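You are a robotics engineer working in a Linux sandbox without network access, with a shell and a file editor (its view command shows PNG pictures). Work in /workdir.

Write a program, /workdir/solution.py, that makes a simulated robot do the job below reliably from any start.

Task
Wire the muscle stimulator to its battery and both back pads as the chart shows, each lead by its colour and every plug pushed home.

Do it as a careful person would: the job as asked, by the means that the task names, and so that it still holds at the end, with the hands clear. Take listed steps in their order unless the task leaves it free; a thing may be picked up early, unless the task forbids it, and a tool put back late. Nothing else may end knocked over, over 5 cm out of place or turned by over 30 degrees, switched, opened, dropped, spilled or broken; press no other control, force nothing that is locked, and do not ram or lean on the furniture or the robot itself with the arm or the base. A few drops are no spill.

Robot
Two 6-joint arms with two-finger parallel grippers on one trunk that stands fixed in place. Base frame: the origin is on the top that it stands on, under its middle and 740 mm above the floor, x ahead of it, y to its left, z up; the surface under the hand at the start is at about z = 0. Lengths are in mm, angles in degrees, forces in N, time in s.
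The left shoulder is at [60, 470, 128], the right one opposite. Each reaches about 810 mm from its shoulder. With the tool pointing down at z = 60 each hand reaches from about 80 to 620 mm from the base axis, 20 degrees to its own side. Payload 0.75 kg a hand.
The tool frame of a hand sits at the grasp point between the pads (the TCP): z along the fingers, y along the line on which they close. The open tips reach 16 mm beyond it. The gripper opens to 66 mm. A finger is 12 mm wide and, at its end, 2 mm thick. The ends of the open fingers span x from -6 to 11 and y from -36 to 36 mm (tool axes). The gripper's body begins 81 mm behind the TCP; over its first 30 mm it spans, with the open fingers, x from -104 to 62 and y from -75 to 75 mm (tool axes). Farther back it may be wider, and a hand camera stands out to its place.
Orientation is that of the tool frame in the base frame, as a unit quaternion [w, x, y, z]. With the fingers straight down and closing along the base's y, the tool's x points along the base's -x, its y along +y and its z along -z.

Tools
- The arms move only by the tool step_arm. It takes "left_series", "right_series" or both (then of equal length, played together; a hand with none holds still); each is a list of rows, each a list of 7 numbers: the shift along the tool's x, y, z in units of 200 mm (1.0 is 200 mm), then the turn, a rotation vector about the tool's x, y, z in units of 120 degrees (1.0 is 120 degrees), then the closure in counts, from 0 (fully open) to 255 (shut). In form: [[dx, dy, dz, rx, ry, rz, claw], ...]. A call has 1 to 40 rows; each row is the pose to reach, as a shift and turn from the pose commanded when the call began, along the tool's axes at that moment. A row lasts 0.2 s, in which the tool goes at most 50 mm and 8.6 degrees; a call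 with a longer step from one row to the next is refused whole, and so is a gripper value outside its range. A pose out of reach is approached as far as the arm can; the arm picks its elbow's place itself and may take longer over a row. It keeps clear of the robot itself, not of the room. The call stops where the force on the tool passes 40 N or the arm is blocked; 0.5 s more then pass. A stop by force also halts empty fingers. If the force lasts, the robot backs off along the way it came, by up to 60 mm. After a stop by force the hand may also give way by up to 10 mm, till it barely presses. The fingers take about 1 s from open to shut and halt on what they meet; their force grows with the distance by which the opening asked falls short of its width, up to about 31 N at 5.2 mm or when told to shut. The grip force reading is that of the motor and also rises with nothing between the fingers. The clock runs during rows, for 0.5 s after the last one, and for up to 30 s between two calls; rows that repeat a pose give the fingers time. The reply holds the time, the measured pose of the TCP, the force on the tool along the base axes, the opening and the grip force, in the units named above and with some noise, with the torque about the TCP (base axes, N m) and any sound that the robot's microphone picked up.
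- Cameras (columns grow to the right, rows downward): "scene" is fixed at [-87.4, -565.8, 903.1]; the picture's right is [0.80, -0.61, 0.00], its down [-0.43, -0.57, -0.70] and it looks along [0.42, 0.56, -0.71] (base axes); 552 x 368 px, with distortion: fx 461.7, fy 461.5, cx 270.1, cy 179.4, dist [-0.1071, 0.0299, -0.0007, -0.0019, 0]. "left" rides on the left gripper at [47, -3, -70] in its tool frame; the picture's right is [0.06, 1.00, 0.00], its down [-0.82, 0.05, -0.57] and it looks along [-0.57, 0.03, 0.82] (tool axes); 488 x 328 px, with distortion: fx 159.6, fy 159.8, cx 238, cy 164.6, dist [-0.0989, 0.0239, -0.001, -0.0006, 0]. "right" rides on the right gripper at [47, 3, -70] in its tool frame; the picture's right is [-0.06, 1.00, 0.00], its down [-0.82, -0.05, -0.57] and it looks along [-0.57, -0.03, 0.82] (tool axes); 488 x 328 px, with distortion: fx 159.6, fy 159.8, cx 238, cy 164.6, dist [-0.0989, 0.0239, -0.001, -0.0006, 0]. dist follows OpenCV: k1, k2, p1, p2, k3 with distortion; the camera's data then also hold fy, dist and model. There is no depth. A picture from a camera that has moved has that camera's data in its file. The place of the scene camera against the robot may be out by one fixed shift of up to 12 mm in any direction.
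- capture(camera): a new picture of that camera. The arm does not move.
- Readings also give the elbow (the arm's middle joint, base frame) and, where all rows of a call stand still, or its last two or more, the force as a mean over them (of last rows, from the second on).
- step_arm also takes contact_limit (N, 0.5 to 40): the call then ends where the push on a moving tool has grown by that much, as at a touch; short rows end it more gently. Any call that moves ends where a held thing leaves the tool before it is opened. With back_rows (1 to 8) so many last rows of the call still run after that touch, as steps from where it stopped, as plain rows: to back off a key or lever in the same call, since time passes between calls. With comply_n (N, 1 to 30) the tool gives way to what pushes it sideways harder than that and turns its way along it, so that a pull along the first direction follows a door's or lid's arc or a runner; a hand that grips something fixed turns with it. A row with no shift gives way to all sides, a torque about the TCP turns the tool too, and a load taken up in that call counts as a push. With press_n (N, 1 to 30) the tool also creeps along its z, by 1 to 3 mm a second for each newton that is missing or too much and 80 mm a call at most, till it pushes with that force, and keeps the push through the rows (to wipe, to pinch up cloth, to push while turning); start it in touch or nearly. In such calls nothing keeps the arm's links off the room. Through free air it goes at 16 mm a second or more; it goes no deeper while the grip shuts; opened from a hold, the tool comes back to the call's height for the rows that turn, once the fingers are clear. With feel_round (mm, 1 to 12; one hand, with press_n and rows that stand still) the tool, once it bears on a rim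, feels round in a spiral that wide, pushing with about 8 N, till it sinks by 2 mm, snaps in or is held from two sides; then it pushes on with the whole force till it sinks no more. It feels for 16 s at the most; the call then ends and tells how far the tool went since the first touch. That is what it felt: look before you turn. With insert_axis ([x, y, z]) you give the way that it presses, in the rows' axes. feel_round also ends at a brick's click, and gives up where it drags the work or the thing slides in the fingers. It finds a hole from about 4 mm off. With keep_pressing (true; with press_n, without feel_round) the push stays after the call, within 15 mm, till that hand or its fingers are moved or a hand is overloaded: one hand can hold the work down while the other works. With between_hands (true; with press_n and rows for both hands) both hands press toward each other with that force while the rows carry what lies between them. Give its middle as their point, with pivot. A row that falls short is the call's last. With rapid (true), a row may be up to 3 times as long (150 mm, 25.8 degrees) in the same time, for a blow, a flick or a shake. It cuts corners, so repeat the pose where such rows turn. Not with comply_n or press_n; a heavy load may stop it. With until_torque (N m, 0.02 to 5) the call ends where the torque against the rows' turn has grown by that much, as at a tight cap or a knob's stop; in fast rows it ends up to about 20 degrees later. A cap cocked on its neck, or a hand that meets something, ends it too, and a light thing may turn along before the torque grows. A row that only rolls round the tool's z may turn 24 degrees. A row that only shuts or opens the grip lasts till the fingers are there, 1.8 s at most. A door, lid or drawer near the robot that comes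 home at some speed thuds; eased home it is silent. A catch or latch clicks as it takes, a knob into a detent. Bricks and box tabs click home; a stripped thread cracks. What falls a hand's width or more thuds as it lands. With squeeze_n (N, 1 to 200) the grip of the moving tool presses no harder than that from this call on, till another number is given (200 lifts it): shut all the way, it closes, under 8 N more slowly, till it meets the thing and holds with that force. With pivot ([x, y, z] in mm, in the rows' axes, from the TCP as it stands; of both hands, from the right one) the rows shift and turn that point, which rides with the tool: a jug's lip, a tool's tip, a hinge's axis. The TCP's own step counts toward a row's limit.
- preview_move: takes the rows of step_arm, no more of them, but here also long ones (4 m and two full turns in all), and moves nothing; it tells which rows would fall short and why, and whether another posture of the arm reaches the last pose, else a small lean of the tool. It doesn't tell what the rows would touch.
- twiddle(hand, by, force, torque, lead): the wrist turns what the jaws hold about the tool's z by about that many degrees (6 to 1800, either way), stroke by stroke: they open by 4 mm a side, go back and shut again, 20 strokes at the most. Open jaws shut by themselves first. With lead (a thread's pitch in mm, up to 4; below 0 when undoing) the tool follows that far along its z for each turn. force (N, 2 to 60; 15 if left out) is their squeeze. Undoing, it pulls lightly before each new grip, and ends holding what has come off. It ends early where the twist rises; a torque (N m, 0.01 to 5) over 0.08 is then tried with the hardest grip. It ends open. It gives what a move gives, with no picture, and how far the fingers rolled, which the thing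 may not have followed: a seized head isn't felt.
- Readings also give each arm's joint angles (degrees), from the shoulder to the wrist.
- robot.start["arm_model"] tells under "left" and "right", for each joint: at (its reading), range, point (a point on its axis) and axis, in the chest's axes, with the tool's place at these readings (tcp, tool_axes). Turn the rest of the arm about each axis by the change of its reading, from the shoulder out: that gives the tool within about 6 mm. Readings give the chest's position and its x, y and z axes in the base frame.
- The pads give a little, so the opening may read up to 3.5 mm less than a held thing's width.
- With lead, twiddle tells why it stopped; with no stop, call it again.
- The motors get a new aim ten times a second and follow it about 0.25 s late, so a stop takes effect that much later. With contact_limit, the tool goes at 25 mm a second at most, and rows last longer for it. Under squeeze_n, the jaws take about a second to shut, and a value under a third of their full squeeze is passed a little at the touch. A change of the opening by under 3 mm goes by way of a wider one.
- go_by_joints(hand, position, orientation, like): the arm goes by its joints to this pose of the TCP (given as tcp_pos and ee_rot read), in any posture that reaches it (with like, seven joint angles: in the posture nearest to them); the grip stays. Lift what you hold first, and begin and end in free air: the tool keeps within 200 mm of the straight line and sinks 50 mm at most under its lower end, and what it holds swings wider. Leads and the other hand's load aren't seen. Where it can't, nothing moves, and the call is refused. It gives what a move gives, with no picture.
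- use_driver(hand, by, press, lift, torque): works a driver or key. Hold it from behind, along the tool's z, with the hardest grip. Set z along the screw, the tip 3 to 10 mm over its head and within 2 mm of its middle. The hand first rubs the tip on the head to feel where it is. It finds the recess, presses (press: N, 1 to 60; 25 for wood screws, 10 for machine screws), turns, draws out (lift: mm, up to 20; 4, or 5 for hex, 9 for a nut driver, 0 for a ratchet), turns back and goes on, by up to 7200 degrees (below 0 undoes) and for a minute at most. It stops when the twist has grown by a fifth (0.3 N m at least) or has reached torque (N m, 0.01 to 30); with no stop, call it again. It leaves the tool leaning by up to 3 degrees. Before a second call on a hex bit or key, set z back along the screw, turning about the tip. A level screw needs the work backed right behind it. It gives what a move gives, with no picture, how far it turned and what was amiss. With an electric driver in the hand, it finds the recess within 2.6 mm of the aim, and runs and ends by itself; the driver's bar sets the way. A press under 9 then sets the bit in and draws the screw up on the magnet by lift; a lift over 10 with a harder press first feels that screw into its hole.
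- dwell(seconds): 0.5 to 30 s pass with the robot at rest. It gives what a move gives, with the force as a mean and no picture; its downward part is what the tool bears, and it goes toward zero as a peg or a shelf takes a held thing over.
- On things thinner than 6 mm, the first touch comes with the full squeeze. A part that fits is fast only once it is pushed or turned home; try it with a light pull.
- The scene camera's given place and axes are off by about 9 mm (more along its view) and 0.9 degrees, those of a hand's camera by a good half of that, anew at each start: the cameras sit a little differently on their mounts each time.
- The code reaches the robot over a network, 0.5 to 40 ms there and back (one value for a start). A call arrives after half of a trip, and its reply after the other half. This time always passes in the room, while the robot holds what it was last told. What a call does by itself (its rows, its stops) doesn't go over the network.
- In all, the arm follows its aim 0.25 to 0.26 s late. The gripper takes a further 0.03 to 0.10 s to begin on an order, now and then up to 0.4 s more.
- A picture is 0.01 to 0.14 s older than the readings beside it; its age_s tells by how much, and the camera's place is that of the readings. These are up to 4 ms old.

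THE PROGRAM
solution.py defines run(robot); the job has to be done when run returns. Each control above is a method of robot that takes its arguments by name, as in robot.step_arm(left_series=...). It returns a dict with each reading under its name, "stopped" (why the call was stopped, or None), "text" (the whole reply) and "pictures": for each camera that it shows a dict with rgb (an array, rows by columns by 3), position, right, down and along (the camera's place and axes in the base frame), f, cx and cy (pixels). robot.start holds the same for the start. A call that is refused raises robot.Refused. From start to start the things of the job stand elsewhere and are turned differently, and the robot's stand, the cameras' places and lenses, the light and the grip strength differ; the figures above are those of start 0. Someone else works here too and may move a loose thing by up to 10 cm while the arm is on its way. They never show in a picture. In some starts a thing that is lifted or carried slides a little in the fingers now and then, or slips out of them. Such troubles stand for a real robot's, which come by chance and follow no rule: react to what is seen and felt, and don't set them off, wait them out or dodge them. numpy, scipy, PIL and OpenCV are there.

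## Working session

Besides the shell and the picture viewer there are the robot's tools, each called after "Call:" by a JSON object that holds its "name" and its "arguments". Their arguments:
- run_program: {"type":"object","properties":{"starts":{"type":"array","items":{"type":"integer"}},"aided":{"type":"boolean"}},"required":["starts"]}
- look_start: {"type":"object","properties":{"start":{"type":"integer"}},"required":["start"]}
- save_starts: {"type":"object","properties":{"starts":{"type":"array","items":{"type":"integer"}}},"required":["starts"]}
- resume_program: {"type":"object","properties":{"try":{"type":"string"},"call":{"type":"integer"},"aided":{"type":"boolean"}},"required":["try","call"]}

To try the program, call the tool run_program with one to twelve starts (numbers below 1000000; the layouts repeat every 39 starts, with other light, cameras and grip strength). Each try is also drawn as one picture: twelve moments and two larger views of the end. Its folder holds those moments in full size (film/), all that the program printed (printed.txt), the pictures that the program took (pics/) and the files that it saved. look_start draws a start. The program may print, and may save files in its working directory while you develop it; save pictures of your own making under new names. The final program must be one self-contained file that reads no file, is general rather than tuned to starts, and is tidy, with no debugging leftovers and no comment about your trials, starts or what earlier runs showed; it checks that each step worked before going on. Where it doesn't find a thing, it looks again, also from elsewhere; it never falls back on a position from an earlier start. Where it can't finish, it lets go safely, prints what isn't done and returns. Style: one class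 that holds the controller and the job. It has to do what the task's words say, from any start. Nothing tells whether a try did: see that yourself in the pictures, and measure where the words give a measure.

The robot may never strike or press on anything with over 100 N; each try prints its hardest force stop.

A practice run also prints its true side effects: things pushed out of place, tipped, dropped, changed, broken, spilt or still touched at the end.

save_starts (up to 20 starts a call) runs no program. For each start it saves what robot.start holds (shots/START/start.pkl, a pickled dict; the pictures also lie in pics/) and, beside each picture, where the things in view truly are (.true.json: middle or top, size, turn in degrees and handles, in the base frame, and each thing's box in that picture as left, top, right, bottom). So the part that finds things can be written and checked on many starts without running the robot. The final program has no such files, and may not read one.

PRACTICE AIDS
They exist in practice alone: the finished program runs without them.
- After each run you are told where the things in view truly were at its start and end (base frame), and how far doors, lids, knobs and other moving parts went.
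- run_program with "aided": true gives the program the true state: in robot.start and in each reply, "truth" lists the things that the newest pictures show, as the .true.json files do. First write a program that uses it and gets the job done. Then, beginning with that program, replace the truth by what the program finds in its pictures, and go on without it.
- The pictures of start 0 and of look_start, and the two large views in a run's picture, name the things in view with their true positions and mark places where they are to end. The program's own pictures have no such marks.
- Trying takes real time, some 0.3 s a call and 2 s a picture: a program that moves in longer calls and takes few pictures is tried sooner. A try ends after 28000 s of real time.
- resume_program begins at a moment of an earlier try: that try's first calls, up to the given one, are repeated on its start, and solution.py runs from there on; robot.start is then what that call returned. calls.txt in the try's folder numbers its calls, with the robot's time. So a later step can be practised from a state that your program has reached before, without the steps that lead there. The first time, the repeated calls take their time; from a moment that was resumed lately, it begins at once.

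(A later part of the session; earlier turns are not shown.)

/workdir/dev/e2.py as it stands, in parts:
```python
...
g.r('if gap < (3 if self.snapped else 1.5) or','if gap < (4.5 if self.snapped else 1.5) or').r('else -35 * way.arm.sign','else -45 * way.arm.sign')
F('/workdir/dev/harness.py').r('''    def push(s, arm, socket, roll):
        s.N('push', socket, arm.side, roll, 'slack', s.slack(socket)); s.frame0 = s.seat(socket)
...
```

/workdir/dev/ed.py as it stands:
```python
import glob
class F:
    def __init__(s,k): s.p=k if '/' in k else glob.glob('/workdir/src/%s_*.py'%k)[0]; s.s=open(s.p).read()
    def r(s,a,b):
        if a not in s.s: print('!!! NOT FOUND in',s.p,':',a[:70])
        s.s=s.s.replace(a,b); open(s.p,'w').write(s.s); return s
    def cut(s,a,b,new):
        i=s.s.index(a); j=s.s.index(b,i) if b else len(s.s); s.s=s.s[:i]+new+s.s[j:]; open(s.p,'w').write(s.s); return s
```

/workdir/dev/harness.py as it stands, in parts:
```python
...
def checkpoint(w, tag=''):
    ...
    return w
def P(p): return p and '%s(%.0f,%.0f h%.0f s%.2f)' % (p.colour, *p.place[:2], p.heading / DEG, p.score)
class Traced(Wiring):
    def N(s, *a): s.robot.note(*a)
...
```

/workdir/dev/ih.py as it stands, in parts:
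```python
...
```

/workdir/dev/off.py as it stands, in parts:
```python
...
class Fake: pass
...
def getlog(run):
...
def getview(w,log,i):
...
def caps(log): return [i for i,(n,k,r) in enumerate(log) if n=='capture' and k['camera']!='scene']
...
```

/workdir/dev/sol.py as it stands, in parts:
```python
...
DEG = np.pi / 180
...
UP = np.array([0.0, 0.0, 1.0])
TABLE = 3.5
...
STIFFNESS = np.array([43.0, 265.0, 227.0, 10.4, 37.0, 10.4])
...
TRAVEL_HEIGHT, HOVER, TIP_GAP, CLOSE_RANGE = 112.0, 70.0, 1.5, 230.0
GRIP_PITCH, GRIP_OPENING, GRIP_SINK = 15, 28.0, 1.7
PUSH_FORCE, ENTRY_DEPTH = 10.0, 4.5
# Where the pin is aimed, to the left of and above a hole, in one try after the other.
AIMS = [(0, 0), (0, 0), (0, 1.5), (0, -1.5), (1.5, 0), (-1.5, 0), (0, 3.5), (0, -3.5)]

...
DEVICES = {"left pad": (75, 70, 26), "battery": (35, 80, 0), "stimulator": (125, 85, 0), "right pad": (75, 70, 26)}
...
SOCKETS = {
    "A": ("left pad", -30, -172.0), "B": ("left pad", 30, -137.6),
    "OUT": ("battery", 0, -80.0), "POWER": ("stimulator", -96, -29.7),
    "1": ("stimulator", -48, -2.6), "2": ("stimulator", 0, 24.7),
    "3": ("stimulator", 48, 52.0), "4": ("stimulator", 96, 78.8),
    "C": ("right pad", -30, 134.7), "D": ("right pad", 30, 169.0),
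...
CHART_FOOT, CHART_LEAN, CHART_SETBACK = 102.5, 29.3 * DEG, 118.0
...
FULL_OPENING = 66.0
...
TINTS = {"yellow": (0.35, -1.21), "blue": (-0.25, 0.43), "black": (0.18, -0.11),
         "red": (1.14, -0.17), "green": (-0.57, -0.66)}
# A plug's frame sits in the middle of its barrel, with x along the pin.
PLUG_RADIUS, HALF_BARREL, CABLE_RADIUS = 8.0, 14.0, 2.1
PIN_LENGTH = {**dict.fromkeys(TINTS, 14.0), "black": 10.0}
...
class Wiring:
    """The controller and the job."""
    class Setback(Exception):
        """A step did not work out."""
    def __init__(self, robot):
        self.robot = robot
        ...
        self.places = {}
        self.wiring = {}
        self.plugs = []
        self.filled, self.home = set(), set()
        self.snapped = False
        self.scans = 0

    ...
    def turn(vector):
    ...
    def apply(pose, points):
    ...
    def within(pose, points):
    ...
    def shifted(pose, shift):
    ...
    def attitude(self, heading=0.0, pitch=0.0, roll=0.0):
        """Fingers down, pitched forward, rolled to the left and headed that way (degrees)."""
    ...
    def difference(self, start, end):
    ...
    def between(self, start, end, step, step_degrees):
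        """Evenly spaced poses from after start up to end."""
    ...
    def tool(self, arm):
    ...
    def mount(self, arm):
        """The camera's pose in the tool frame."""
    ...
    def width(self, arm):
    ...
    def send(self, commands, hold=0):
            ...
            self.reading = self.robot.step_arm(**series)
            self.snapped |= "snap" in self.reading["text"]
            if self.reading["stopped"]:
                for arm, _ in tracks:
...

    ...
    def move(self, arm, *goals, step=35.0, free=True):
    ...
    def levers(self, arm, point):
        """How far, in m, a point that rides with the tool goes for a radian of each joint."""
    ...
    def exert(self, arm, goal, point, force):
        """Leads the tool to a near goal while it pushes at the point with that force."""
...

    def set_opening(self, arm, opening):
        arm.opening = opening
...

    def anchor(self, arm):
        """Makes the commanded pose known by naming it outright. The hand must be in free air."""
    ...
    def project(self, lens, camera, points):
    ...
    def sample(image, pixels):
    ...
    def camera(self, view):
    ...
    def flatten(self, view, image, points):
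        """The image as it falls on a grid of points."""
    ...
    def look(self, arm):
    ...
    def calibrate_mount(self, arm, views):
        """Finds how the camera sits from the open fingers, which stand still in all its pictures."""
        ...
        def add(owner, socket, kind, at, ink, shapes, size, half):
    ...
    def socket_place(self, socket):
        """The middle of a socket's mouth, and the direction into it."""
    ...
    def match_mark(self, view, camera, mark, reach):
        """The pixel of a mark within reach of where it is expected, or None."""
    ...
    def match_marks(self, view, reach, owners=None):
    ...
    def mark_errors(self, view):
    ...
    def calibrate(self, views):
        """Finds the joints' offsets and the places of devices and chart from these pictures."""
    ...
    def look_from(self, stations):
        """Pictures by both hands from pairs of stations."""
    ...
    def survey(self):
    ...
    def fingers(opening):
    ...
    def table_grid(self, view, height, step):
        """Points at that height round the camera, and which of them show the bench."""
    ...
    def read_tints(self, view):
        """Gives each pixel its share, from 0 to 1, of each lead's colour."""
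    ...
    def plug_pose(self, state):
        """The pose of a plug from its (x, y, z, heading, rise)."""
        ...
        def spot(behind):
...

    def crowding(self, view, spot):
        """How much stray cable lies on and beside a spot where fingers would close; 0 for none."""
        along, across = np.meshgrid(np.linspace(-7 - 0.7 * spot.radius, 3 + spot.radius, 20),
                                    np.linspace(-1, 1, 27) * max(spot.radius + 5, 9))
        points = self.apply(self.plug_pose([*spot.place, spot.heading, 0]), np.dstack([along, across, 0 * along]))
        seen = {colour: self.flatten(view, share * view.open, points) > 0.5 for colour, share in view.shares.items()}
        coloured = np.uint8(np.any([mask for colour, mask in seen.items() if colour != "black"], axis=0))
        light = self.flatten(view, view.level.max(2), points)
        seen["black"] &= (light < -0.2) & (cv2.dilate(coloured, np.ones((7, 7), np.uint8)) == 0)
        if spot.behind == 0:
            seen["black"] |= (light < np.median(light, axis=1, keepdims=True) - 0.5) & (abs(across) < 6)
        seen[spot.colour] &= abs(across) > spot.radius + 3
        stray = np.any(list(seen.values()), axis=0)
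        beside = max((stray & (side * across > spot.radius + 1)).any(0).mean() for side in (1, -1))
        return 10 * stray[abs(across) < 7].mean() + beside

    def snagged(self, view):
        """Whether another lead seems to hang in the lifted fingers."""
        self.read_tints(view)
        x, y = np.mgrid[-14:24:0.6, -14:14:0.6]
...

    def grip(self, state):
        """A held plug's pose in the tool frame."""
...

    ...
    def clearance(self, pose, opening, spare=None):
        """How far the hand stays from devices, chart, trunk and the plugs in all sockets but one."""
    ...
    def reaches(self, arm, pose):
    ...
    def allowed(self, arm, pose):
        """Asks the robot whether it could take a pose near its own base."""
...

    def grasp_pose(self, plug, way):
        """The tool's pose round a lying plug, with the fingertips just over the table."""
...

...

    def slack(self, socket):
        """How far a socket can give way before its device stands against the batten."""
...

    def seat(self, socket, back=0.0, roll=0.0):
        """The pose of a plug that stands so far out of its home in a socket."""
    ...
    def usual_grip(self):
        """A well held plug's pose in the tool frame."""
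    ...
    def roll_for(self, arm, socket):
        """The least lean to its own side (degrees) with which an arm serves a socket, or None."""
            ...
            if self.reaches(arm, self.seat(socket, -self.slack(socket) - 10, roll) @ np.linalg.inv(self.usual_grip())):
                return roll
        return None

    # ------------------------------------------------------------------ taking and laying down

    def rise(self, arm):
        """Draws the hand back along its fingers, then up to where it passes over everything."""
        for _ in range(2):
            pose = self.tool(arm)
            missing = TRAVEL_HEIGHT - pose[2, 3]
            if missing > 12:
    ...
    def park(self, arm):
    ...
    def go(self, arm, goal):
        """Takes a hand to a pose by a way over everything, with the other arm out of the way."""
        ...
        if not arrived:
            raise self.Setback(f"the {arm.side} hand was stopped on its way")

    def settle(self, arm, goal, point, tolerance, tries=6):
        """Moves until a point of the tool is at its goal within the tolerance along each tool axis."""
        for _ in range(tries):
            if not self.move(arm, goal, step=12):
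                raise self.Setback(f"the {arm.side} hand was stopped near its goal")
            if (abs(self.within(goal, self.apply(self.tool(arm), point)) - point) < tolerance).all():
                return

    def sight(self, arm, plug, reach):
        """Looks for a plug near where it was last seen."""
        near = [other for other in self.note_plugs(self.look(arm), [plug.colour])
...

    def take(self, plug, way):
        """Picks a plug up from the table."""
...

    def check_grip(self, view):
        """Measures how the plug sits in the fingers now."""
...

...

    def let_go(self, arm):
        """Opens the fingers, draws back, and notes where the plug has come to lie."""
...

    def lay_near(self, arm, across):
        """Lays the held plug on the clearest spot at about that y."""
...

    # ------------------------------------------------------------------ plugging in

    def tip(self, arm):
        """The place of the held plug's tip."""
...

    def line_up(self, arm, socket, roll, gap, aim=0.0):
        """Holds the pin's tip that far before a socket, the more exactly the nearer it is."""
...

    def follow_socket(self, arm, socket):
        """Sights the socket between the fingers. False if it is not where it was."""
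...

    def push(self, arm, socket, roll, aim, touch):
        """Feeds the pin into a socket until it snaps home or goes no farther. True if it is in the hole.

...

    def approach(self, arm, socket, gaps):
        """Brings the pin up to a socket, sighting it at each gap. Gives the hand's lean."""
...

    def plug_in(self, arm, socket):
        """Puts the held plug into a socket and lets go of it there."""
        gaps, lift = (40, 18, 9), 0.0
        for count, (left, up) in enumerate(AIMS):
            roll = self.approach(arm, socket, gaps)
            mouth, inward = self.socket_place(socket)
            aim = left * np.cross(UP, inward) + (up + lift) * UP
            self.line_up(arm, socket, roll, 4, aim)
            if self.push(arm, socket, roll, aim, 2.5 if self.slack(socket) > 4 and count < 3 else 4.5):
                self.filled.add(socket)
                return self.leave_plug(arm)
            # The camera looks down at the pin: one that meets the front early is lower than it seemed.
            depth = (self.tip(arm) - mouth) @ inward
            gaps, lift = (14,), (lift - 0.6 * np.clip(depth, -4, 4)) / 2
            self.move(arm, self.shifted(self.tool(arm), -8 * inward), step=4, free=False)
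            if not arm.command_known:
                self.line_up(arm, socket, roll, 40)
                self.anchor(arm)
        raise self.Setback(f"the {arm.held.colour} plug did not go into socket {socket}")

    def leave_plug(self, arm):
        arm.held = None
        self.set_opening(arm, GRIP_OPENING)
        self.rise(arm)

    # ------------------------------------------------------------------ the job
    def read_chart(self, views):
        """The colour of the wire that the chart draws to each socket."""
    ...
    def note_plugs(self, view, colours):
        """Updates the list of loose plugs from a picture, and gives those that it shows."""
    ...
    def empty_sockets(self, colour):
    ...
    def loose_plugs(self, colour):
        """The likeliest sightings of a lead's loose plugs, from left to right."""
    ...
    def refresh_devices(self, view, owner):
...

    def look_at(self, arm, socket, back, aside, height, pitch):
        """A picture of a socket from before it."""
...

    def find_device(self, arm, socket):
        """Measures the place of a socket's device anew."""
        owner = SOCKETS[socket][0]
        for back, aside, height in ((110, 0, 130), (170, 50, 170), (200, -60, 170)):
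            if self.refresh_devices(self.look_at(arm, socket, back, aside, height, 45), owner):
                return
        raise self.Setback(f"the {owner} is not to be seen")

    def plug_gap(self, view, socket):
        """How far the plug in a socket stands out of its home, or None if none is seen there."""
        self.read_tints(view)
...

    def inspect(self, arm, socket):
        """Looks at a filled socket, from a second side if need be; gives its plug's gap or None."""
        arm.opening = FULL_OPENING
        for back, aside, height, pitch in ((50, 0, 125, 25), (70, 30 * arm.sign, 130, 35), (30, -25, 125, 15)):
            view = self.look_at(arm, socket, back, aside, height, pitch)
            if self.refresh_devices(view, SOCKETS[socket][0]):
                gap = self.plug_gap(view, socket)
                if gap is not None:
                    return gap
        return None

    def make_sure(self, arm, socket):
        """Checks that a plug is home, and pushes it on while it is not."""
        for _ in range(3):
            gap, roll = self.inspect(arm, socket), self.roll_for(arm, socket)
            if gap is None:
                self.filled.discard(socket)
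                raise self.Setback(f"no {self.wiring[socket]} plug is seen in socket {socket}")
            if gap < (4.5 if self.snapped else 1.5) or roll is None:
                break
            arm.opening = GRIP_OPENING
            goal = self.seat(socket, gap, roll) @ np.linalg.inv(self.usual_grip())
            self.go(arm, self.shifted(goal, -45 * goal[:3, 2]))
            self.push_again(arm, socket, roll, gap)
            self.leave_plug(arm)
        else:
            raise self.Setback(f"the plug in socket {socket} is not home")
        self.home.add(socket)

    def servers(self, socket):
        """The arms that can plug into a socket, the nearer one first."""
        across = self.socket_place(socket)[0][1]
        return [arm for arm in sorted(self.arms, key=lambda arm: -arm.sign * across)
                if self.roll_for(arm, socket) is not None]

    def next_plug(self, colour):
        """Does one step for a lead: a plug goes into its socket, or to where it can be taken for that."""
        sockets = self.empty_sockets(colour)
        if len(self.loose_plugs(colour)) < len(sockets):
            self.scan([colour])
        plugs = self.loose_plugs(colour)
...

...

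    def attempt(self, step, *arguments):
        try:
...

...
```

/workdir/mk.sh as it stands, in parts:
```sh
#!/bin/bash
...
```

View /workdir/v/a.png

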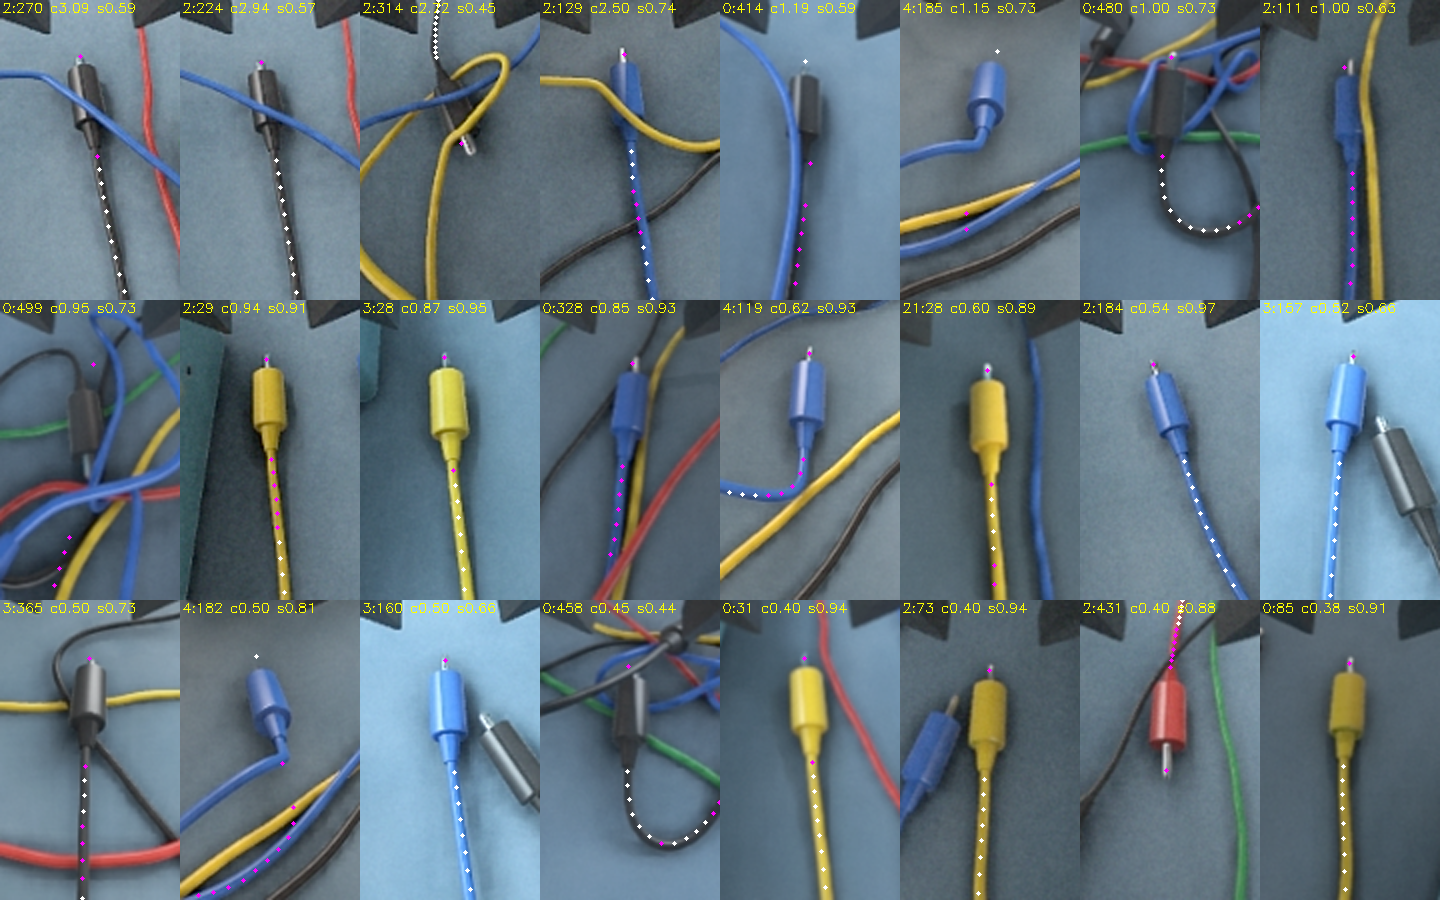

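```bash
cd /workdir/dev; python3 - <<'E'
from ed import F
F('e').cut('    def crowding','    def snagged','''    def crowding(self, view, spot):
        """How much stray cable lies on and beside a spot where fingers would close; 0 for none."""
        along, across = np.meshgrid(np.linspace(-7 - 0.7 * spot.radius, 3 + spot.radius, 20),
                                    np.linspace(-1, 1, 27) * max(spot.radius + 5, 9))
        points = self.apply(self.plug_pose([*spot.place, spot.heading, 0]), np.dstack([along, across, 0 * along]))
        seen = {colour: self.flatten(view, share * view.open, points) > 0.5 for colour, share in view.shares.items()}
        coloured = np.uint8(np.any([mask for colour, mask in seen.items() if colour != "black"], axis=0))
        light = self.flatten(view, view.level.max(2), points)
        # A blurred edge passes for black, and that of yellow for green too.
        seen["black"] &= (light < -0.2) & (cv2.dilate(coloured, np.ones((7, 7), np.uint8)) == 0)
        seen["green"] &= cv2.dilate(np.uint8(seen["yellow"]), np.ones((7, 7), np.uint8)) == 0
        if spot.behind == 0:
            seen["black"] |= (light < np.median(light, axis=1, keepdims=True) - 0.5) & (np.hypot(along, across) < 7)
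        seen[spot.colour] &= (abs(across) > spot.radius + 3) & (spot.behind >= 0)
        stray = np.any(list(seen.values()), axis=0)
        beside = max((stray & (side * across > spot.radius + 1)).any(0).mean() for side in (1, -1))
        return 10 * stray[(abs(across) < 7) & (abs(across) > 3.5 * (spot.behind < 0))].mean() + beside

''')
E
cd ..; ./mk.sh x3; cd dev; sed -i 's/R\[:24\]/R[4:20]/' t47.py; python3 t47.py 013_start21 013_start0 013_start2 013_start3 013_start4
```

```text
none 013_start21 270 ('black', array([315., 217.]))
none 013_start2 265 ('black', array([300., 205.]))
none 013_start2 427 ('red', array([248., 153.]))
[3.07 2.94 2.68 2.04 1.21 1.   1.   0.95 0.85 0.75 0.6  0.5  0.5  0.45 0.45 0.4  0.4  0.4  0.3  0.3  0.3  0.3  0.25 0.25 0.25 0.25 0.21 0.2  0.15 0.15 0.15 0.15 0.15 0.1  0.05 0.04 0.   0.   0.
 0.   0.   0.   0.   0.   0.   0.   0.   0.   0.   0.   0.   0.   0.   0.   0.   0.   0.   0.   0.   0.   0.   0.   0.   0.   0.   0.   0.   0.  ]
```

View /workdir/v/a.png

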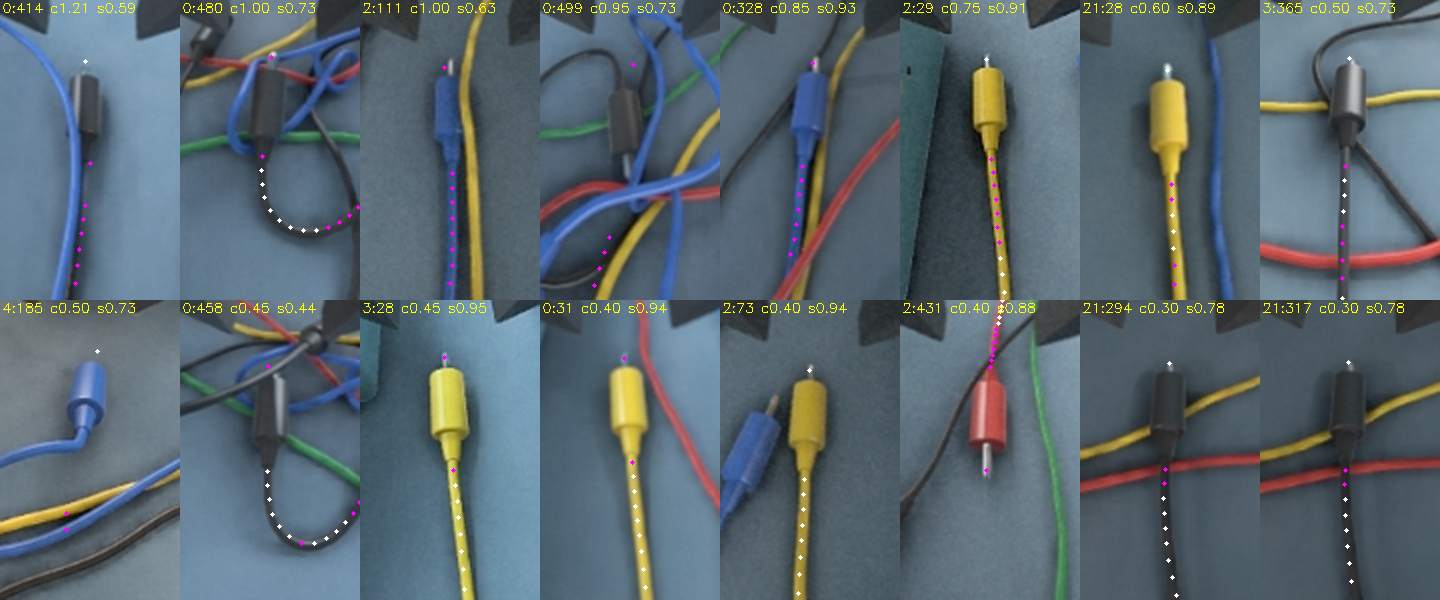

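```bash
cd /workdir/dev; python3 - <<'E'
from off import *
log=getlog('013_start2'); print({k:v for k,v in log[145][2].items() if not k.startswith(('left','right','chest','truth'))})
E
python3 - <<'E'
from ed import F
F('a').r('GRIP_PITCH, GRIP_OPENING, GRIP_SINK = 15, 28.0, 1.7','''GRIP_PITCH, GRIP_OPENING = 15, 26.0
# How far the closing fingers squeeze a plug forward and down.
GRIP_CREEP = np.array([2.0, 0.0, -1.7])''').r('PUSH_FORCE, ENTRY_DEPTH = 10.0, 4.5','PUSH_FORCE = 13.0').r('''AIMS = [(0, 0), (0, 0), (0, 1.5), (0, -1.5), (1.5, 0), (-1.5, 0), (0, 3.5), (0, -3.5)]''','''AIMS = [(0, 0), (0, 0), (0, -2), (0, 2), (2, 0), (-2, 0), (0, -4), (0, 4)]''').r('''# A plug's frame sits''','''CABLE_LENGTH = 480.0
# A plug's frame sits''')
F('b').r('''        self.snapped = False
''','''        self.tried = {socket: [] for socket in SOCKETS}
        self.snapped = self.popped = False
''')
F('c').r('''            self.snapped |= "snap" in self.reading["text"]
''','''            sounds = self.reading["text"].partition("heard:")[2].partition("\\n")[0]
            self.snapped |= "snap" in sounds
            self.popped |= "pop" in sounds
''')
F('e').r('np.ones((7, 7), np.uint8)','np.ones((9, 9), np.uint8)').cut('    def snagged','    def grip(','''    def snags(self, view):
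        """Where, round the lifted fingertips, another lead looks as thick as if it hung there."""
        self.read_tints(view)
        x, y = np.mgrid[-14:24:0.6, -14:14:0.6]
        pixels = self.project(view.arm.lens, self.mount(view.arm), np.dstack([x, y, 8 + 0 * x]))
        disc = cv2.getStructuringElement(cv2.MORPH_ELLIPSE, (5, 5))
        return np.any([self.sample(cv2.morphologyEx(share * view.open, cv2.MORPH_OPEN, disc), pixels) > 0.5
                       for colour, share in view.shares.items() if colour != view.arm.held.colour], axis=0)

''')
f=F('f')
f.cut('    def grasp_pose','    def slack','''    def grasp_pose(self, spot, way):
        """The tool's pose round a lying plug or a spot of its cable, with the fingertips near the table."""
        rotation = self.attitude(spot.heading / DEG + way.flip, way.pitch, way.roll)
        tips = TABLE + (TIP_GAP if spot.behind <= 0 else -TIP_GAP)
        depth = (spot.place[2] + (self.fingers(2 * spot.radius) @ rotation[2]).min() - tips) / rotation[2, 2]
        return self.pose(spot.place - rotation @ [0.5, 0, depth], rotation)

    def choose_grasp(self, arms, spot, direct):
        """The easiest way for one of these arms to take a spot, or None. A direct way suits plugging in."""
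        ways, flips, tilts = [], [0] if direct else [0, 180], [0, -7, 7] + ([] if direct else [20, -25])
        for flip, tilt, roll in itertools.product(flips, tilts, (0, 8, -8, 16, -16, 25, -25)):
            way = Record(spot=spot, direct=direct, flip=flip, pitch=tilt + (0 if spot.behind else GRIP_PITCH),
                         roll=roll, opening=GRIP_OPENING + 2 * (spot.radius - PLUG_RADIUS))
            pose = self.grasp_pose(spot, way)
            above = self.shifted(pose, -HOVER * pose[:3, 2])
            gap = min(self.clearance(step, way.opening) for step in [pose, *self.between(pose, above, 30, 10)])
            cost = abs(roll) + 1.5 * abs(tilt) + flip / 4 + 8 * max(4 - gap, 0)
            ways += [(cost + np.linalg.norm(spot.place - arm.points[1]) / 20, arm, way, pose, above)
                     for arm in arms if gap > -4]
        for _, arm, way, pose, above in sorted(ways, key=lambda entry: entry[0]):
            if self.reaches(arm, pose) and self.reaches(arm, above) and self.allowed(arm, pose):
                return Record(arm=arm, **vars(way))
        return None

    def choose_way(self, spots, socket):
        """The way to take the first of these spots that can be taken, or None."""
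        for spot in spots:
            way = None if spot.behind else self.choose_grasp(self.servers(socket), spot, True)
            way = way or self.choose_grasp(self.arms, spot, False)
            if way:
                return way
        return None

    def handles(self, plug, socket):
        """The spots by which to take a plug. The barrel comes first, unless it is crowded or has failed."""
        def cost(spot):
            same = sum(abs(spot.behind - behind) < 12 for behind in self.tried[socket])
            if spot is plug:
                return spot.crowding + same
            return (spot.crowding + 0.8 + abs(spot.behind - 33) / 300
                    + 0.3 * same + 0.3 * np.count_nonzero(self.tried[socket]))

        return sorted([plug, *plug.handles], key=cost)

''')
f.r('''                return roll
        return None

    # ---''','''                return roll
        return None

    def servers(self, socket):
        """The arms that can plug into a socket, the nearer one first."""
        across = self.socket_place(socket)[0][1]
        return [arm for arm in sorted(self.arms, key=lambda arm: -arm.sign * across)
                if self.roll_for(arm, socket) is not None]

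    # ---''')
f.r('''            raise self.Setback(f"the {arm.side} hand was stopped on its way")
''','''            raise self.Setback(f"the {arm.side} hand was stopped on its way")

    def look_at(self, arm, point, back, aside, height, pitch):
        """A picture of a point from before it."""
        for nearer in range(0, 300, 20):
            goal = self.pose([point[0] - back, point[1] + aside + arm.sign * nearer, height],
                             self.attitude(-np.arctan2(arm.sign * nearer, back + 60) / DEG, pitch))
            if self.reaches(arm, goal):
                break
        self.go(arm, goal)
        return self.look(arm)
''')
f.cut('    def sight','    def let_go','''    def sight(self, view, plug, reach):
        """A plug as a picture shows it near where it was last seen, or None."""
        near = [(other.score - distance / 300, other) for other in self.note_plugs(view, [plug.colour])
                for distance in [np.linalg.norm(other.place - plug.place)] if distance < reach]
        return max(near, key=lambda entry: entry[0], default=(0, None))[1]

    def close_in(self, plug, socket):
        """Follows a plug until a hand sees it from right above."""
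        for _ in range(3):
            way = self.choose_way([plug], socket)
            if way:
                goal, way.arm.opening = self.grasp_pose(plug, way), way.opening
                self.go(way.arm, self.shifted(goal, goal[:3, :3] @ [-16, 0, -HOVER]))
                view = self.look(way.arm)
            else:
                view = self.look_at(self.left if plug.place[1] > 0 else self.right, plug.place, 30, 0, 130, 20)
            self.plugs = [other for other in self.plugs if other is not plug]
            plug, last = self.sight(view, plug, 130), plug
            if plug is None:
                raise self.Setback(f"the {last.colour} plug is not where it was seen")
            if np.linalg.norm(plug.place - last.place) < 12 and np.cos(plug.heading - last.heading) > 0.95:
                break
        return plug

    def take(self, way, socket):
        """Picks a plug up from the table."""
        arm, spot, goal = way.arm, way.spot, self.grasp_pose(way.spot, way)
        arm.opening = way.opening
        self.tried[socket].append(spot.behind)
        change = self.difference(self.tool(arm), self.shifted(goal, -HOVER * goal[:3, 2]))
        if np.linalg.norm(change[:3]) > 30 or np.linalg.norm(change[3:]) > 12 * DEG:
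            self.go(arm, self.shifted(goal, -HOVER * goal[:3, 2]))
        self.settle(arm, self.shifted(goal, -24 * goal[:3, 2]), [0, 0, 12], [2, 1.5, 3], 3)
        if not spot.behind:
            seen = self.sight(self.look(arm), spot, 6)
            spot = seen if seen and np.cos(seen.heading - spot.heading) > 0.95 else spot
            goal = self.grasp_pose(spot, way)
        self.settle(arm, self.shifted(goal, -8 * goal[:3, 2]), [0, 0, 12], [1.3, 1.3, 1], 3)
        self.move(arm, goal, step=5, free=False)
        high = self.tool(arm)[2, 3] - goal[2, 3]
        if high > (2 if spot.behind > 0 else 0.8):
            self.move(arm, self.shifted(goal, -min(high, 2.5) * UP), step=5, free=False)
        self.set_opening(arm, 0)
        lying, beside = self.within(self.tool(arm) @ self.pose(0, self.attitude()),
                                    [spot.place, spot.place + self.ahead(spot.heading + np.pi / 2)])
        lying += (beside - lying) * lying[1] / (lying[1] - beside[1]) + GRIP_CREEP
        self.hold(arm, socket, [*lying, way.flip * DEG, way.pitch * DEG * (1 if way.flip else -1)], spot.behind)
        self.plugs = [other for other in self.plugs if other.colour != spot.colour
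                      or (np.linalg.norm(other.place - spot.place) > 15 + abs(spot.behind) and other.score > 0.6)]
        self.lift(arm)

    def hold(self, arm, socket, state, behind=0):
        arm.held = Record(socket=socket, colour=self.wiring[socket], behind=behind,
                          taken=np.array(state), state=np.array(state))

    def lift(self, arm):
        """Lifts what the fingers have closed on, and puts it back if another lead comes along."""
        low = self.tool(arm)
        self.rise(arm)
        view = self.look(arm)
        snags = self.snags(view)
        if snags.mean() > 0.01:
            high = self.tool(arm)
            inward = np.sign(self.within(high, arm.points[0])[1])
            self.move(arm, self.shifted(high, 25 * inward * high[:3, 1]), step=15, free=False)
            view = self.look(arm)
            if np.mean(snags & self.snags(view)) > 0.01:
                self.move(arm, high, self.shifted(low, -20 * low[:3, 2]), step=20, free=False)
                self.move(arm, self.shifted(low, 3 * UP), step=7, free=False)
                self.let_go(arm)
                raise self.Setback("another lead was caught in the fingers")
        self.check_grip(view)

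    def check_grip(self, view):
        """Measures how the plug sits in the fingers now."""
        held = view.arm.held
        if view.width < (0.6 if held.behind else 11):
            raise self.Setback(f"the {held.colour} plug is not in the fingers")
        if not held.behind:
            state, score = self.fit_grip(view, held.taken)
            held.state = state if score > 0.15 else held.state

    def lay_pose(self, arm, place, heading):
        """The tool's pose in which the held plug lies at that place."""
        spot = place - arm.held.behind * self.ahead(heading)
        goal = self.plug_pose([*spot[:2], TABLE + PLUG_RADIUS + 1, heading, 0]) @ np.linalg.inv(self.grip(arm.held.state))
        goal[2, 3] += max(TABLE + TIP_GAP - self.apply(goal, self.fingers(GRIP_OPENING))[..., 2].min(), 0)
        return goal

    def lay(self, arm, place, heading):
        """Lays the held plug on the table and lets go. One that dangles lands first, and its cable behind it."""
        goal, dangling = self.lay_pose(arm, place, heading), max(arm.held.behind - 20, 0)
        self.go(arm, self.shifted(goal, (20 + abs(arm.held.behind)) * UP + 0.8 * dangling * self.ahead(heading)))
        self.move(arm, goal, step=7, free=False)
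        self.let_go(arm)

''')
f.cut('    def lay_near','    # ------------------------------------------------------------------ plugging in','''    def lay_down(self, arm):
        """Lays the held plug on a clear spot near by, from which a hand can take it to its socket."""
        held, front = arm.held, self.places["chart"][0] - CHART_SETBACK
        servers = self.servers(held.socket)
        taker = servers[0] if len(servers) == 1 else arm
        now = self.tool(arm) @ self.grip(held.state)
        sides = self.places["right pad"][1] - 90, self.places["left pad"][1] + 90
        if taker is arm:
            across = np.clip(arm.sign * max(arm.sign * now[1, 3], 60), *sides)
            heading = np.clip(np.arctan2(now[1, 0], now[0, 0]), -70 * DEG, 70 * DEG)
        else:
            across, heading = -60 * arm.sign, -45 * DEG * arm.sign
        middle = np.array([np.clip(now[0, 3], 200, front - 110), across])
        self.go(arm, self.pose([middle[0] + 20, across + 60 * arm.sign, 160], self.attitude(0, 8)))
        view = self.look(arm)
        self.check_grip(view)
        self.read_tints(view)
        grid, shown = self.table_grid(view, TABLE + CABLE_RADIUS, 3.0)
        room = np.min([3 * cv2.distanceTransform(np.uint8(shown & (self.flatten(view, share, grid) < 0.3)), cv2.DIST_L2, 5)
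                       + 10 * (colour == held.colour) for colour, share in view.shares.items()], axis=0)
        merit = np.minimum(room, 30) - np.abs(grid[..., :2] - middle) @ [0.06, 0.1]
        merit -= 50 * ((grid[..., 1] < sides[0]) | (grid[..., 1] > sides[1]) | (grid[..., 0] < 130))
        for place in grid.reshape(-1, 3)[np.argsort(-merit.ravel())[:2500:5]]:
            goal = self.lay_pose(arm, place, heading)
            again = self.plug_pose([*place[:2], TABLE + PLUG_RADIUS, heading, 0]) @ np.linalg.inv(self.usual_grip())
            if all(self.reaches(hand, self.shifted(pose, 60 * UP + [8, -8 * hand.sign, 0]))
                   and self.clearance(pose, GRIP_OPENING) > 15 for hand, pose in ((arm, goal), (taker, again))):
                self.tried[held.socket] = [behind for behind in self.tried[held.socket] if behind]
                return self.lay(arm, place, heading)
        raise self.Setback(f"no room to lay the {held.colour} plug down")

''')
f.cut('    def push(self','    def approach','''    def slant(self, arm, inward):
        """How the camera's line of sight over the pin's tip falls for each mm into a socket."""
        ray = self.tip(arm) - (self.tool(arm) @ self.mount(arm))[:3, 3]
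        return ray / (ray @ inward) - inward

    def push(self, arm, socket, roll, aim=0.0, reach=None):
        """Feeds the pin into a socket until it snaps home or goes no farther. True if it is well in.

        The tip comes down the line of sight, which meets the hole however far off that is, to at most reach
        beyond where it is expected; with no reach, the pin is in the hole already. The joints are soft, so what
        the plug falls short of each step is kept as a force along its axis, a small one till the pin has entered.
        A loose device slides back and squares up against the batten; the hand turns with it.
        """
        pin = PIN_LENGTH[arm.held.colour]
        from_tip = np.linalg.inv(self.grip(arm.held.state) @ self.pose([HALF_BARREL + pin, 0, 0], np.eye(3)))
        mouth, inward = self.socket_place(socket)
        skew, slack, slant = self.places[SOCKETS[socket][0]][2], self.slack(socket), self.slant(arm, inward)
        line = point = self.tip(arm)
        force, heading, entered, self.snapped = 0.0, skew, reach is None, False
        for _ in range(70):
            depth = (point - mouth) @ inward
            if not entered:
                entered = depth > reach + 2 + (slack if force > 2.5 else 0)
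                line = point if entered else mouth + aim + (min(depth + 2.5, reach) - 0.7) * slant
            if force > (PUSH_FORCE if entered else 2.5 + reach / 2) or depth > pin + slack + 8:
                break
            heading = skew * np.clip(1 - (depth - pin + 4) / (slack + 2), 0, 1)
            ahead = self.ahead(heading)
            aside = point - line - (point - line) @ inward * inward
            goal = self.pose(point - aside * (0.3 if entered else 1) + (2.5 if force < 5 else 1.5) * ahead,
                             self.turn(heading * UP) @ self.turn([roll * DEG, 0, 0]))
            going = self.exert(arm, goal @ from_tip, point, force * ahead)
            moved, point = (self.tip(arm) - point) @ ahead, self.tip(arm)
            if self.snapped or not going or self.width(arm) < 11:
                break
            give = 1000 * (np.square(self.levers(arm, point) @ ahead) / STIFFNESS).sum()
            force = max(force + np.clip((2.5 - moved) / give * min(1 + force / 2, 2.2), -2, 1.2), 0)
        self.exert(arm, self.tool(arm), point, np.zeros(3))
        depth = (self.tip(arm) - mouth) @ inward
        inside = pin if self.snapped else np.clip(depth - slack, 0, pin)
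        if depth > 4:
            self.put_socket(socket, self.tip(arm) - inside * self.ahead(heading), heading)
        return inside > 7

    def put_socket(self, socket, mouth, heading):
        """Notes that a socket's device has moved to there."""
        owner, along, _ = SOCKETS[socket]
        self.places[owner][:] = *(mouth + along * self.ahead(heading + np.pi / 2))[:2], heading

    def back_out(self, arm, socket):
        """Draws the pin straight back from a socket. False if the socket has come along with it."""
        mouth, inward = self.socket_place(socket)
        way_back = 18 + (self.tip(arm) - mouth) @ inward
        self.move(arm, self.shifted(self.tool(arm), -way_back * inward), step=5, free=False)
        view = self.look(arm)
        self.check_grip(view)
        self.match_marks(view, 8, [SOCKETS[socket][0]])
        if any(mark.socket == socket for mark, _ in view.seen):
            return True
        self.put_socket(socket, self.tip(arm) - 5 * inward, np.arctan2(inward[1], inward[0]))
        return False

    def push_again(self, arm, socket, roll, gap):
        """Takes a plug that sticks in its socket afresh, squarely, and pushes it on."""
        grip = self.usual_grip()
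        goal, arm.opening = self.seat(socket, gap, roll) @ np.linalg.inv(grip), GRIP_OPENING
        self.go(arm, self.shifted(goal, -45 * goal[:3, 2]))
        self.settle(arm, goal, grip[:3, 3], [1.5, 0.8, 0.8])
        self.set_opening(arm, 0)
        self.hold(arm, socket, [-0.5, 0, -11, 0, -GRIP_PITCH * DEG])
        self.push(arm, socket, roll)
        self.leave_plug(arm)

''')
f.cut('    def plug_in','    def leave_plug','''    def plug_in(self, arm, socket):
        """Puts the held plug into a socket and lets go of it there."""
        self.find_device(arm, socket)
        if self.popped:
            raise self.Setback("a plug was pulled out")
        for count, (left, up) in enumerate(AIMS):
            roll = self.approach(arm, socket, (14,) if count else (40, 18, 9))
            inward = self.socket_place(socket)[1]
            aim = left * np.cross(UP, inward) + up * UP
            self.line_up(arm, socket, roll, 4.5, aim - 5 * self.slant(arm, inward))
            if self.push(arm, socket, roll, aim, 5.5 if count else 2.5):
                break
            if not self.back_out(arm, socket):
                self.push(arm, socket, roll)
                break
            if not arm.command_known:
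                self.line_up(arm, socket, roll, 40)
                self.anchor(arm)
        else:
            raise self.Setback(f"the {arm.held.colour} plug did not go into socket {socket}")
        self.filled.add(socket)
        self.tried[socket].clear()
        self.leave_plug(arm)

''')
g=F('g')
g.cut('    def look_at','    def plug_gap','''    def find_device(self, arm, socket):
        """Measures the place of a socket's device anew."""
        owner, along, _ = SOCKETS[socket]
        beside = 26 * (np.sign(along) or arm.sign)
        for station in ((70, beside, 125, 28), (120, beside, 140, 45), (170, 50, 170, 45), (200, -60, 170, 45)):
            if self.refresh_devices(self.look_at(arm, self.socket_place(socket)[0], *station), owner):
                return
        raise self.Setback(f"the {owner} is not to be seen")

''')
g.cut('    def inspect',None,'''    def inspect(self, arm, socket):
        """Looks at a filled socket, from other sides if need be; gives its plug's gap, or None if it is empty."""
        arm.opening = FULL_OPENING
        hole = next(mark for mark in self.marks if mark.socket == socket and mark.kind == "hole")
        for station in ((50, 0, 125, 25), (70, 30 * arm.sign, 130, 35), (130, -25, 140, 40)):
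            view = self.look_at(arm, self.socket_place(socket)[0], *station)
            if self.refresh_devices(view, SOCKETS[socket][0]):
                gap = self.plug_gap(view, socket)
                if gap is not None or self.match_mark(view, self.camera(view), hole, 3) is not None:
                    return gap
        return 0.0 if self.snapped else None

    def make_sure(self, arm, socket):
        """Checks that a plug is home, and pushes it on while it is not."""
        for _ in range(3):
            gap, roll = self.inspect(arm, socket), self.roll_for(arm, socket)
            if gap is None:
                self.filled.discard(socket)
                raise self.Setback(f"no {self.wiring[socket]} plug is seen in socket {socket}")
            if gap < (4.5 if self.snapped else 1.5):
                self.home.add(socket)
                return
            if roll is not None:
                self.push_again(arm, socket, roll, gap)
        raise self.Setback(f"the plug in socket {socket} is not home")

    def review(self):
        """Checks all the plugs that are in."""
        self.popped = False
        for socket in SOCKETS:
            if socket in self.filled:
                self.snapped = socket in self.home
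                self.home.discard(socket)
                self.attempt(self.make_sure, self.left if self.socket_place(socket)[0][1] > 0 else self.right, socket)

    def plug_for(self, socket):
        """The loose plug that belongs into a socket, or None if it has not been seen."""
        sockets, plugs = self.empty_sockets(self.wiring[socket]), self.loose_plugs(self.wiring[socket])
        return plugs[min(sockets.index(socket), len(plugs) - 1)] if plugs else None

    def turn_of(self, socket):
        """The lower, the sooner a socket is served, so that finished leads do not come to lie on loose plugs.

        The stimulator's sockets go first, beginning with the lead that lies nearest to it. Of the others,
        those wait from which the cable would hang near another loose plug.
        """
        colour, mouth, plug = self.wiring[socket], self.socket_place(socket)[0], self.plug_for(socket)
        if SOCKETS[socket][0] == "stimulator" or plug is None:
            return plug is None, -self.lanes[colour]
        span = next(self.socket_place(other)[0][1] - mouth[1] for other in SOCKETS
                    if self.wiring[other] == colour and other != socket)
        bulge = max(0.375 * (CABLE_LENGTH - abs(span)), 0.8 * (mouth[0] - 50 - plug.place[0]))
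        part = np.linspace(0, 1, 20)
        cable = mouth[:2] + np.column_stack([-50 - bulge * part * (2 - part), 200 * np.sign(span) * part ** 2])
        gaps = [np.linalg.norm(cable - other.place[:2], axis=1).min()
                for tint in TINTS if tint != colour for other in self.loose_plugs(tint)]
        return True, -min(gaps + [60]) - self.lanes[colour] / 20

    def serve(self, socket):
        """Does one step for a socket: its plug goes in, or to where it can be taken for that."""
        colour = self.wiring[socket]
        if len(self.loose_plugs(colour)) < len(self.empty_sockets(colour)):
            self.scan([colour])
        plug = self.plug_for(socket)
        if plug is None:
            raise self.Setback(f"no loose {colour} plug is to be seen")
        way = self.choose_way(self.handles(self.close_in(plug, socket), socket), socket)
        if way is None or not self.servers(socket):
            raise self.Setback(f"the {colour} plug or socket {socket} is out of reach")
        self.take(way, socket)
        if way.direct:
            self.plug_in(way.arm, socket)
            self.make_sure(way.arm, socket)
        else:
            self.lay_down(way.arm)

    def free_hands(self):
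        """After a setback: lays down what is held, and lifts the hands."""
        for arm in self.arms:
            if arm.held and self.width(arm) > 0.6:
                try:
                    self.lay_down(arm)
                except self.Setback:
                    self.rise(arm)
                    spot = [self.places["chart"][0] - CHART_SETBACK - 150, arm.sign * max(arm.sign * self.tool(arm)[1, 3], 0)]
                    self.move(arm, self.pose([*spot, TRAVEL_HEIGHT], self.attitude()), step=25)
                    self.move(arm, self.pose([*spot, TABLE + 30], self.attitude()), step=12, free=False)
            if arm.held:
                self.let_go(arm)
            self.rise(arm)

    def attempt(self, step, *arguments):
        try:
            step(*arguments)
        except self.Setback as setback:
            print(f"Setback: {setback}.")
            self.free_hands()

    def work(self):
        views = self.survey()
        self.wiring = self.read_chart(views)
        for view in views:
            self.note_plugs(view, TINTS)
        self.scan(TINTS)
        self.lanes = {colour: np.mean([plug.place[0] for plug in self.loose_plugs(colour)] or [0]) for colour in TINTS}
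        steps, reviewed, rescanned = dict.fromkeys(SOCKETS, 0), False, False
        while True:
            due = [socket for socket in SOCKETS if socket not in self.filled and steps[socket] < 12]
            if self.popped or not due:
                if reviewed and not due:
                    break
                self.review()
                reviewed = True
            elif not rescanned and all(SOCKETS[socket][0] != "stimulator" for socket in due):
                self.plugs, rescanned = [], True
                self.scan(TINTS)
            else:
                socket = min(due, key=lambda socket: (steps[socket] // 6, self.turn_of(socket)))
                steps[socket], reviewed = steps[socket] + 1, False
                self.attempt(self.serve, socket)
        for arm in self.arms:
            self.park(arm)
        missing = [f"{self.wiring[socket]} in {socket}" for socket in SOCKETS if socket not in self.home]
        print("Not done: " + ", ".join(missing) if missing else "All ten plugs are home.")
''')
F('b').r('        self.wiring = {}\n','        self.wiring, self.lanes = {}, {}\n')
h=F('/workdir/dev/harness.py')
h.cut('    def next_plug','    def attempt','''    def serve(s, socket):
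        checkpoint(s); pickle.dump(s.robot.log, open('log.pkl', 'wb'))
        s.N('== NEXT', socket, [P(p) for p in s.loose_plugs(s.wiring[socket])]); return super().serve(socket)
    def review(s):
        checkpoint(s); s.N('== REVIEW'); return super().review()
    def scan(s, colours):
        s.N('scan', *colours); return super().scan(colours)
    def snags(s, view):
        r = super().snags(view)
        if r.mean() > 0.003: s.N('  snags', 100 * r.mean())
        return r
    def back_out(s, *a):
        r = super().back_out(*a); s.N('back out', r); return r
    def fit_grip(s, view, e):
        r = super().fit_grip(view, e); s.N('  grip', e[[0, 2]], ((r[0] - e) / [1, 1, 1, DEG, DEG])[[0, 2, 4]], r[1], view.width); return r
''').cut('    def take','    def set_opening','''    def take(s, way, socket):
        p = way.spot; s.N('take', '%s(%.0f,%.0f h%.0f)' % (p.colour, *p.place[:2], p.heading / DEG), 'behind', p.behind, 'crowd', p.crowding, way.arm.side, way.direct, way.flip, way.pitch, way.roll); return super().take(way, socket)
''').cut('    def check_grip','    def follow_socket','').r("s%.2f)' % (p.colour, *p.place[:2], p.heading / DEG, p.score)","s%.2f c%.1f)' % (p.colour, *p.place[:2], p.heading / DEG, p.score, p.crowding)").r('[-600:]','[-300:]')
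E
cd ..; ./mk.sh x3; python3 -m pyflakes dev/sol.py 2>&1 | head; grep -n "ENTRY_DEPTH\|GRIP_SINK\|lay_near\|snagged" solution.py
```

```text
{'stopped': None, 'time_s': 171.2, 'heard': 'pop'}
python3.13: No module named pyflakes
```

```bash
cd /workdir/dev; python3 - <<'E'
from ed import F
F('c').r('''self.reading["text"].partition("heard:")[2].partition("\\n")[0]''','''self.reading.get("heard") or ""''')
E
cd ..; ./mk.sh x3; cd dev; cat > t48.py <<'E'
from off import *
import collections
for run in sys.argv[1:]:
    log=getlog(run); R=Fake(); R.start=log[0][2]; w=Wiring(R); views=[getview(w,log,i) for i in caps(log)[:12]]
    for a in w.arms: print('mount',w.calibrate_mount(a,[v for v in views if v.arm is a]),end=' ')
    r=w.calibrate(views)
    for a in w.arms:
        print(run,r,a.side,dict(collections.Counter(m.owner[:5] for v in views if v.seen and v.arm is a for (m,_),e in zip(v.seen,w.mark_errors(v)) if np.linalg.norm(e)<.5)),a.offset/DEG)
E
python3 t48.py 013_start0 013_start4
```

```text
mount 0.9732142857142857 mount 0.9910714285714286 013_start0 False left {'left ': 5, 'chart': 31, 'batte': 19, 'stimu': 31, 'right': 3} [ 0.54 -0.23 -0.24  0.64 -0.82  1.42]
013_start0 False right {'stimu': 10, 'right': 16, 'chart': 9} [-0.33  0.17 -0.51 -2.99  4.06  2.6 ]
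mount 0.8035714285714286 mount 0.7678571428571429 013_start4 True left {'left ': 18, 'chart': 31, 'batte': 16, 'stimu': 21, 'right': 2} [-1.05 -0.64  0.46  1.5   0.58 -0.94]
013_start4 True right {'stimu': 26, 'chart': 25, 'right': 20} [-0.2  -0.51 -0.37  1.76 -0.64 -0.52]
```

```bash
cd /workdir/dev; python3 - <<'E'
from ed import F
F('d').r('''        good = [mark.owner for view in views if view.seen
                for (mark, _), error in zip(view.seen, self.mark_errors(view)) if np.linalg.norm(error) < 0.5]
        return all(good.count(owner) >= 6 for owner in [*DEVICES, "chart"])
''','''        good = [name for view in views if view.seen for (mark, _), error in zip(view.seen, self.mark_errors(view))
                if np.linalg.norm(error) < 0.5 for name in (mark.owner, view.arm.side)]
        return (all(good.count(owner) >= 3 for owner in [*DEVICES, "chart"])
                and all(good.count(arm.side) >= 25 for arm in self.arms))
''').cut('    def survey',None,'''    def survey(self):
        """Looks at devices and chart until arms and cameras are calibrated. Gives the pictures."""
        for arm in self.arms:
            self.anchor(arm)
        views = []
        for shift in ((0, 0, 0), (15, 45, 10), (-15, -30, 20)):
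            stations = SURVEY_STATIONS + (*shift, 0, 0, 0)
            views += self.look_from(zip(stations, np.roll(stations, 3, axis=0)))
            for arm in self.arms:
                self.calibrate_mount(arm, [view for view in views if view.arm is arm])
            if self.calibrate(views):
                break
        missing = [owner for owner in [*DEVICES, "chart"] if owner not in self.places]
        if missing:
            raise self.Setback(f"the {missing[0]} is not to be seen")
        return views
''')
F('a').r('SCAN_STATIONS = ','''SURVEY_STATIONS = np.array([(300, 330, 150, -10, 42, 0), (265, 290, 85, 0, 8, 0), (290, 200, 140, -30, 40, 8),
                            (290, 60, 135, 10, 45, -5), (270, 40, 85, 0, 12, -22), (260, 150, 100, 25, 20, 10)])
SCAN_STATIONS = ''').r('(x, y, z, heading, pitch), the','(x, y, z, heading, pitch, roll), the')
E
cd ..; ./mk.sh x3; rm -f STOP
```

```text
(no output)
```

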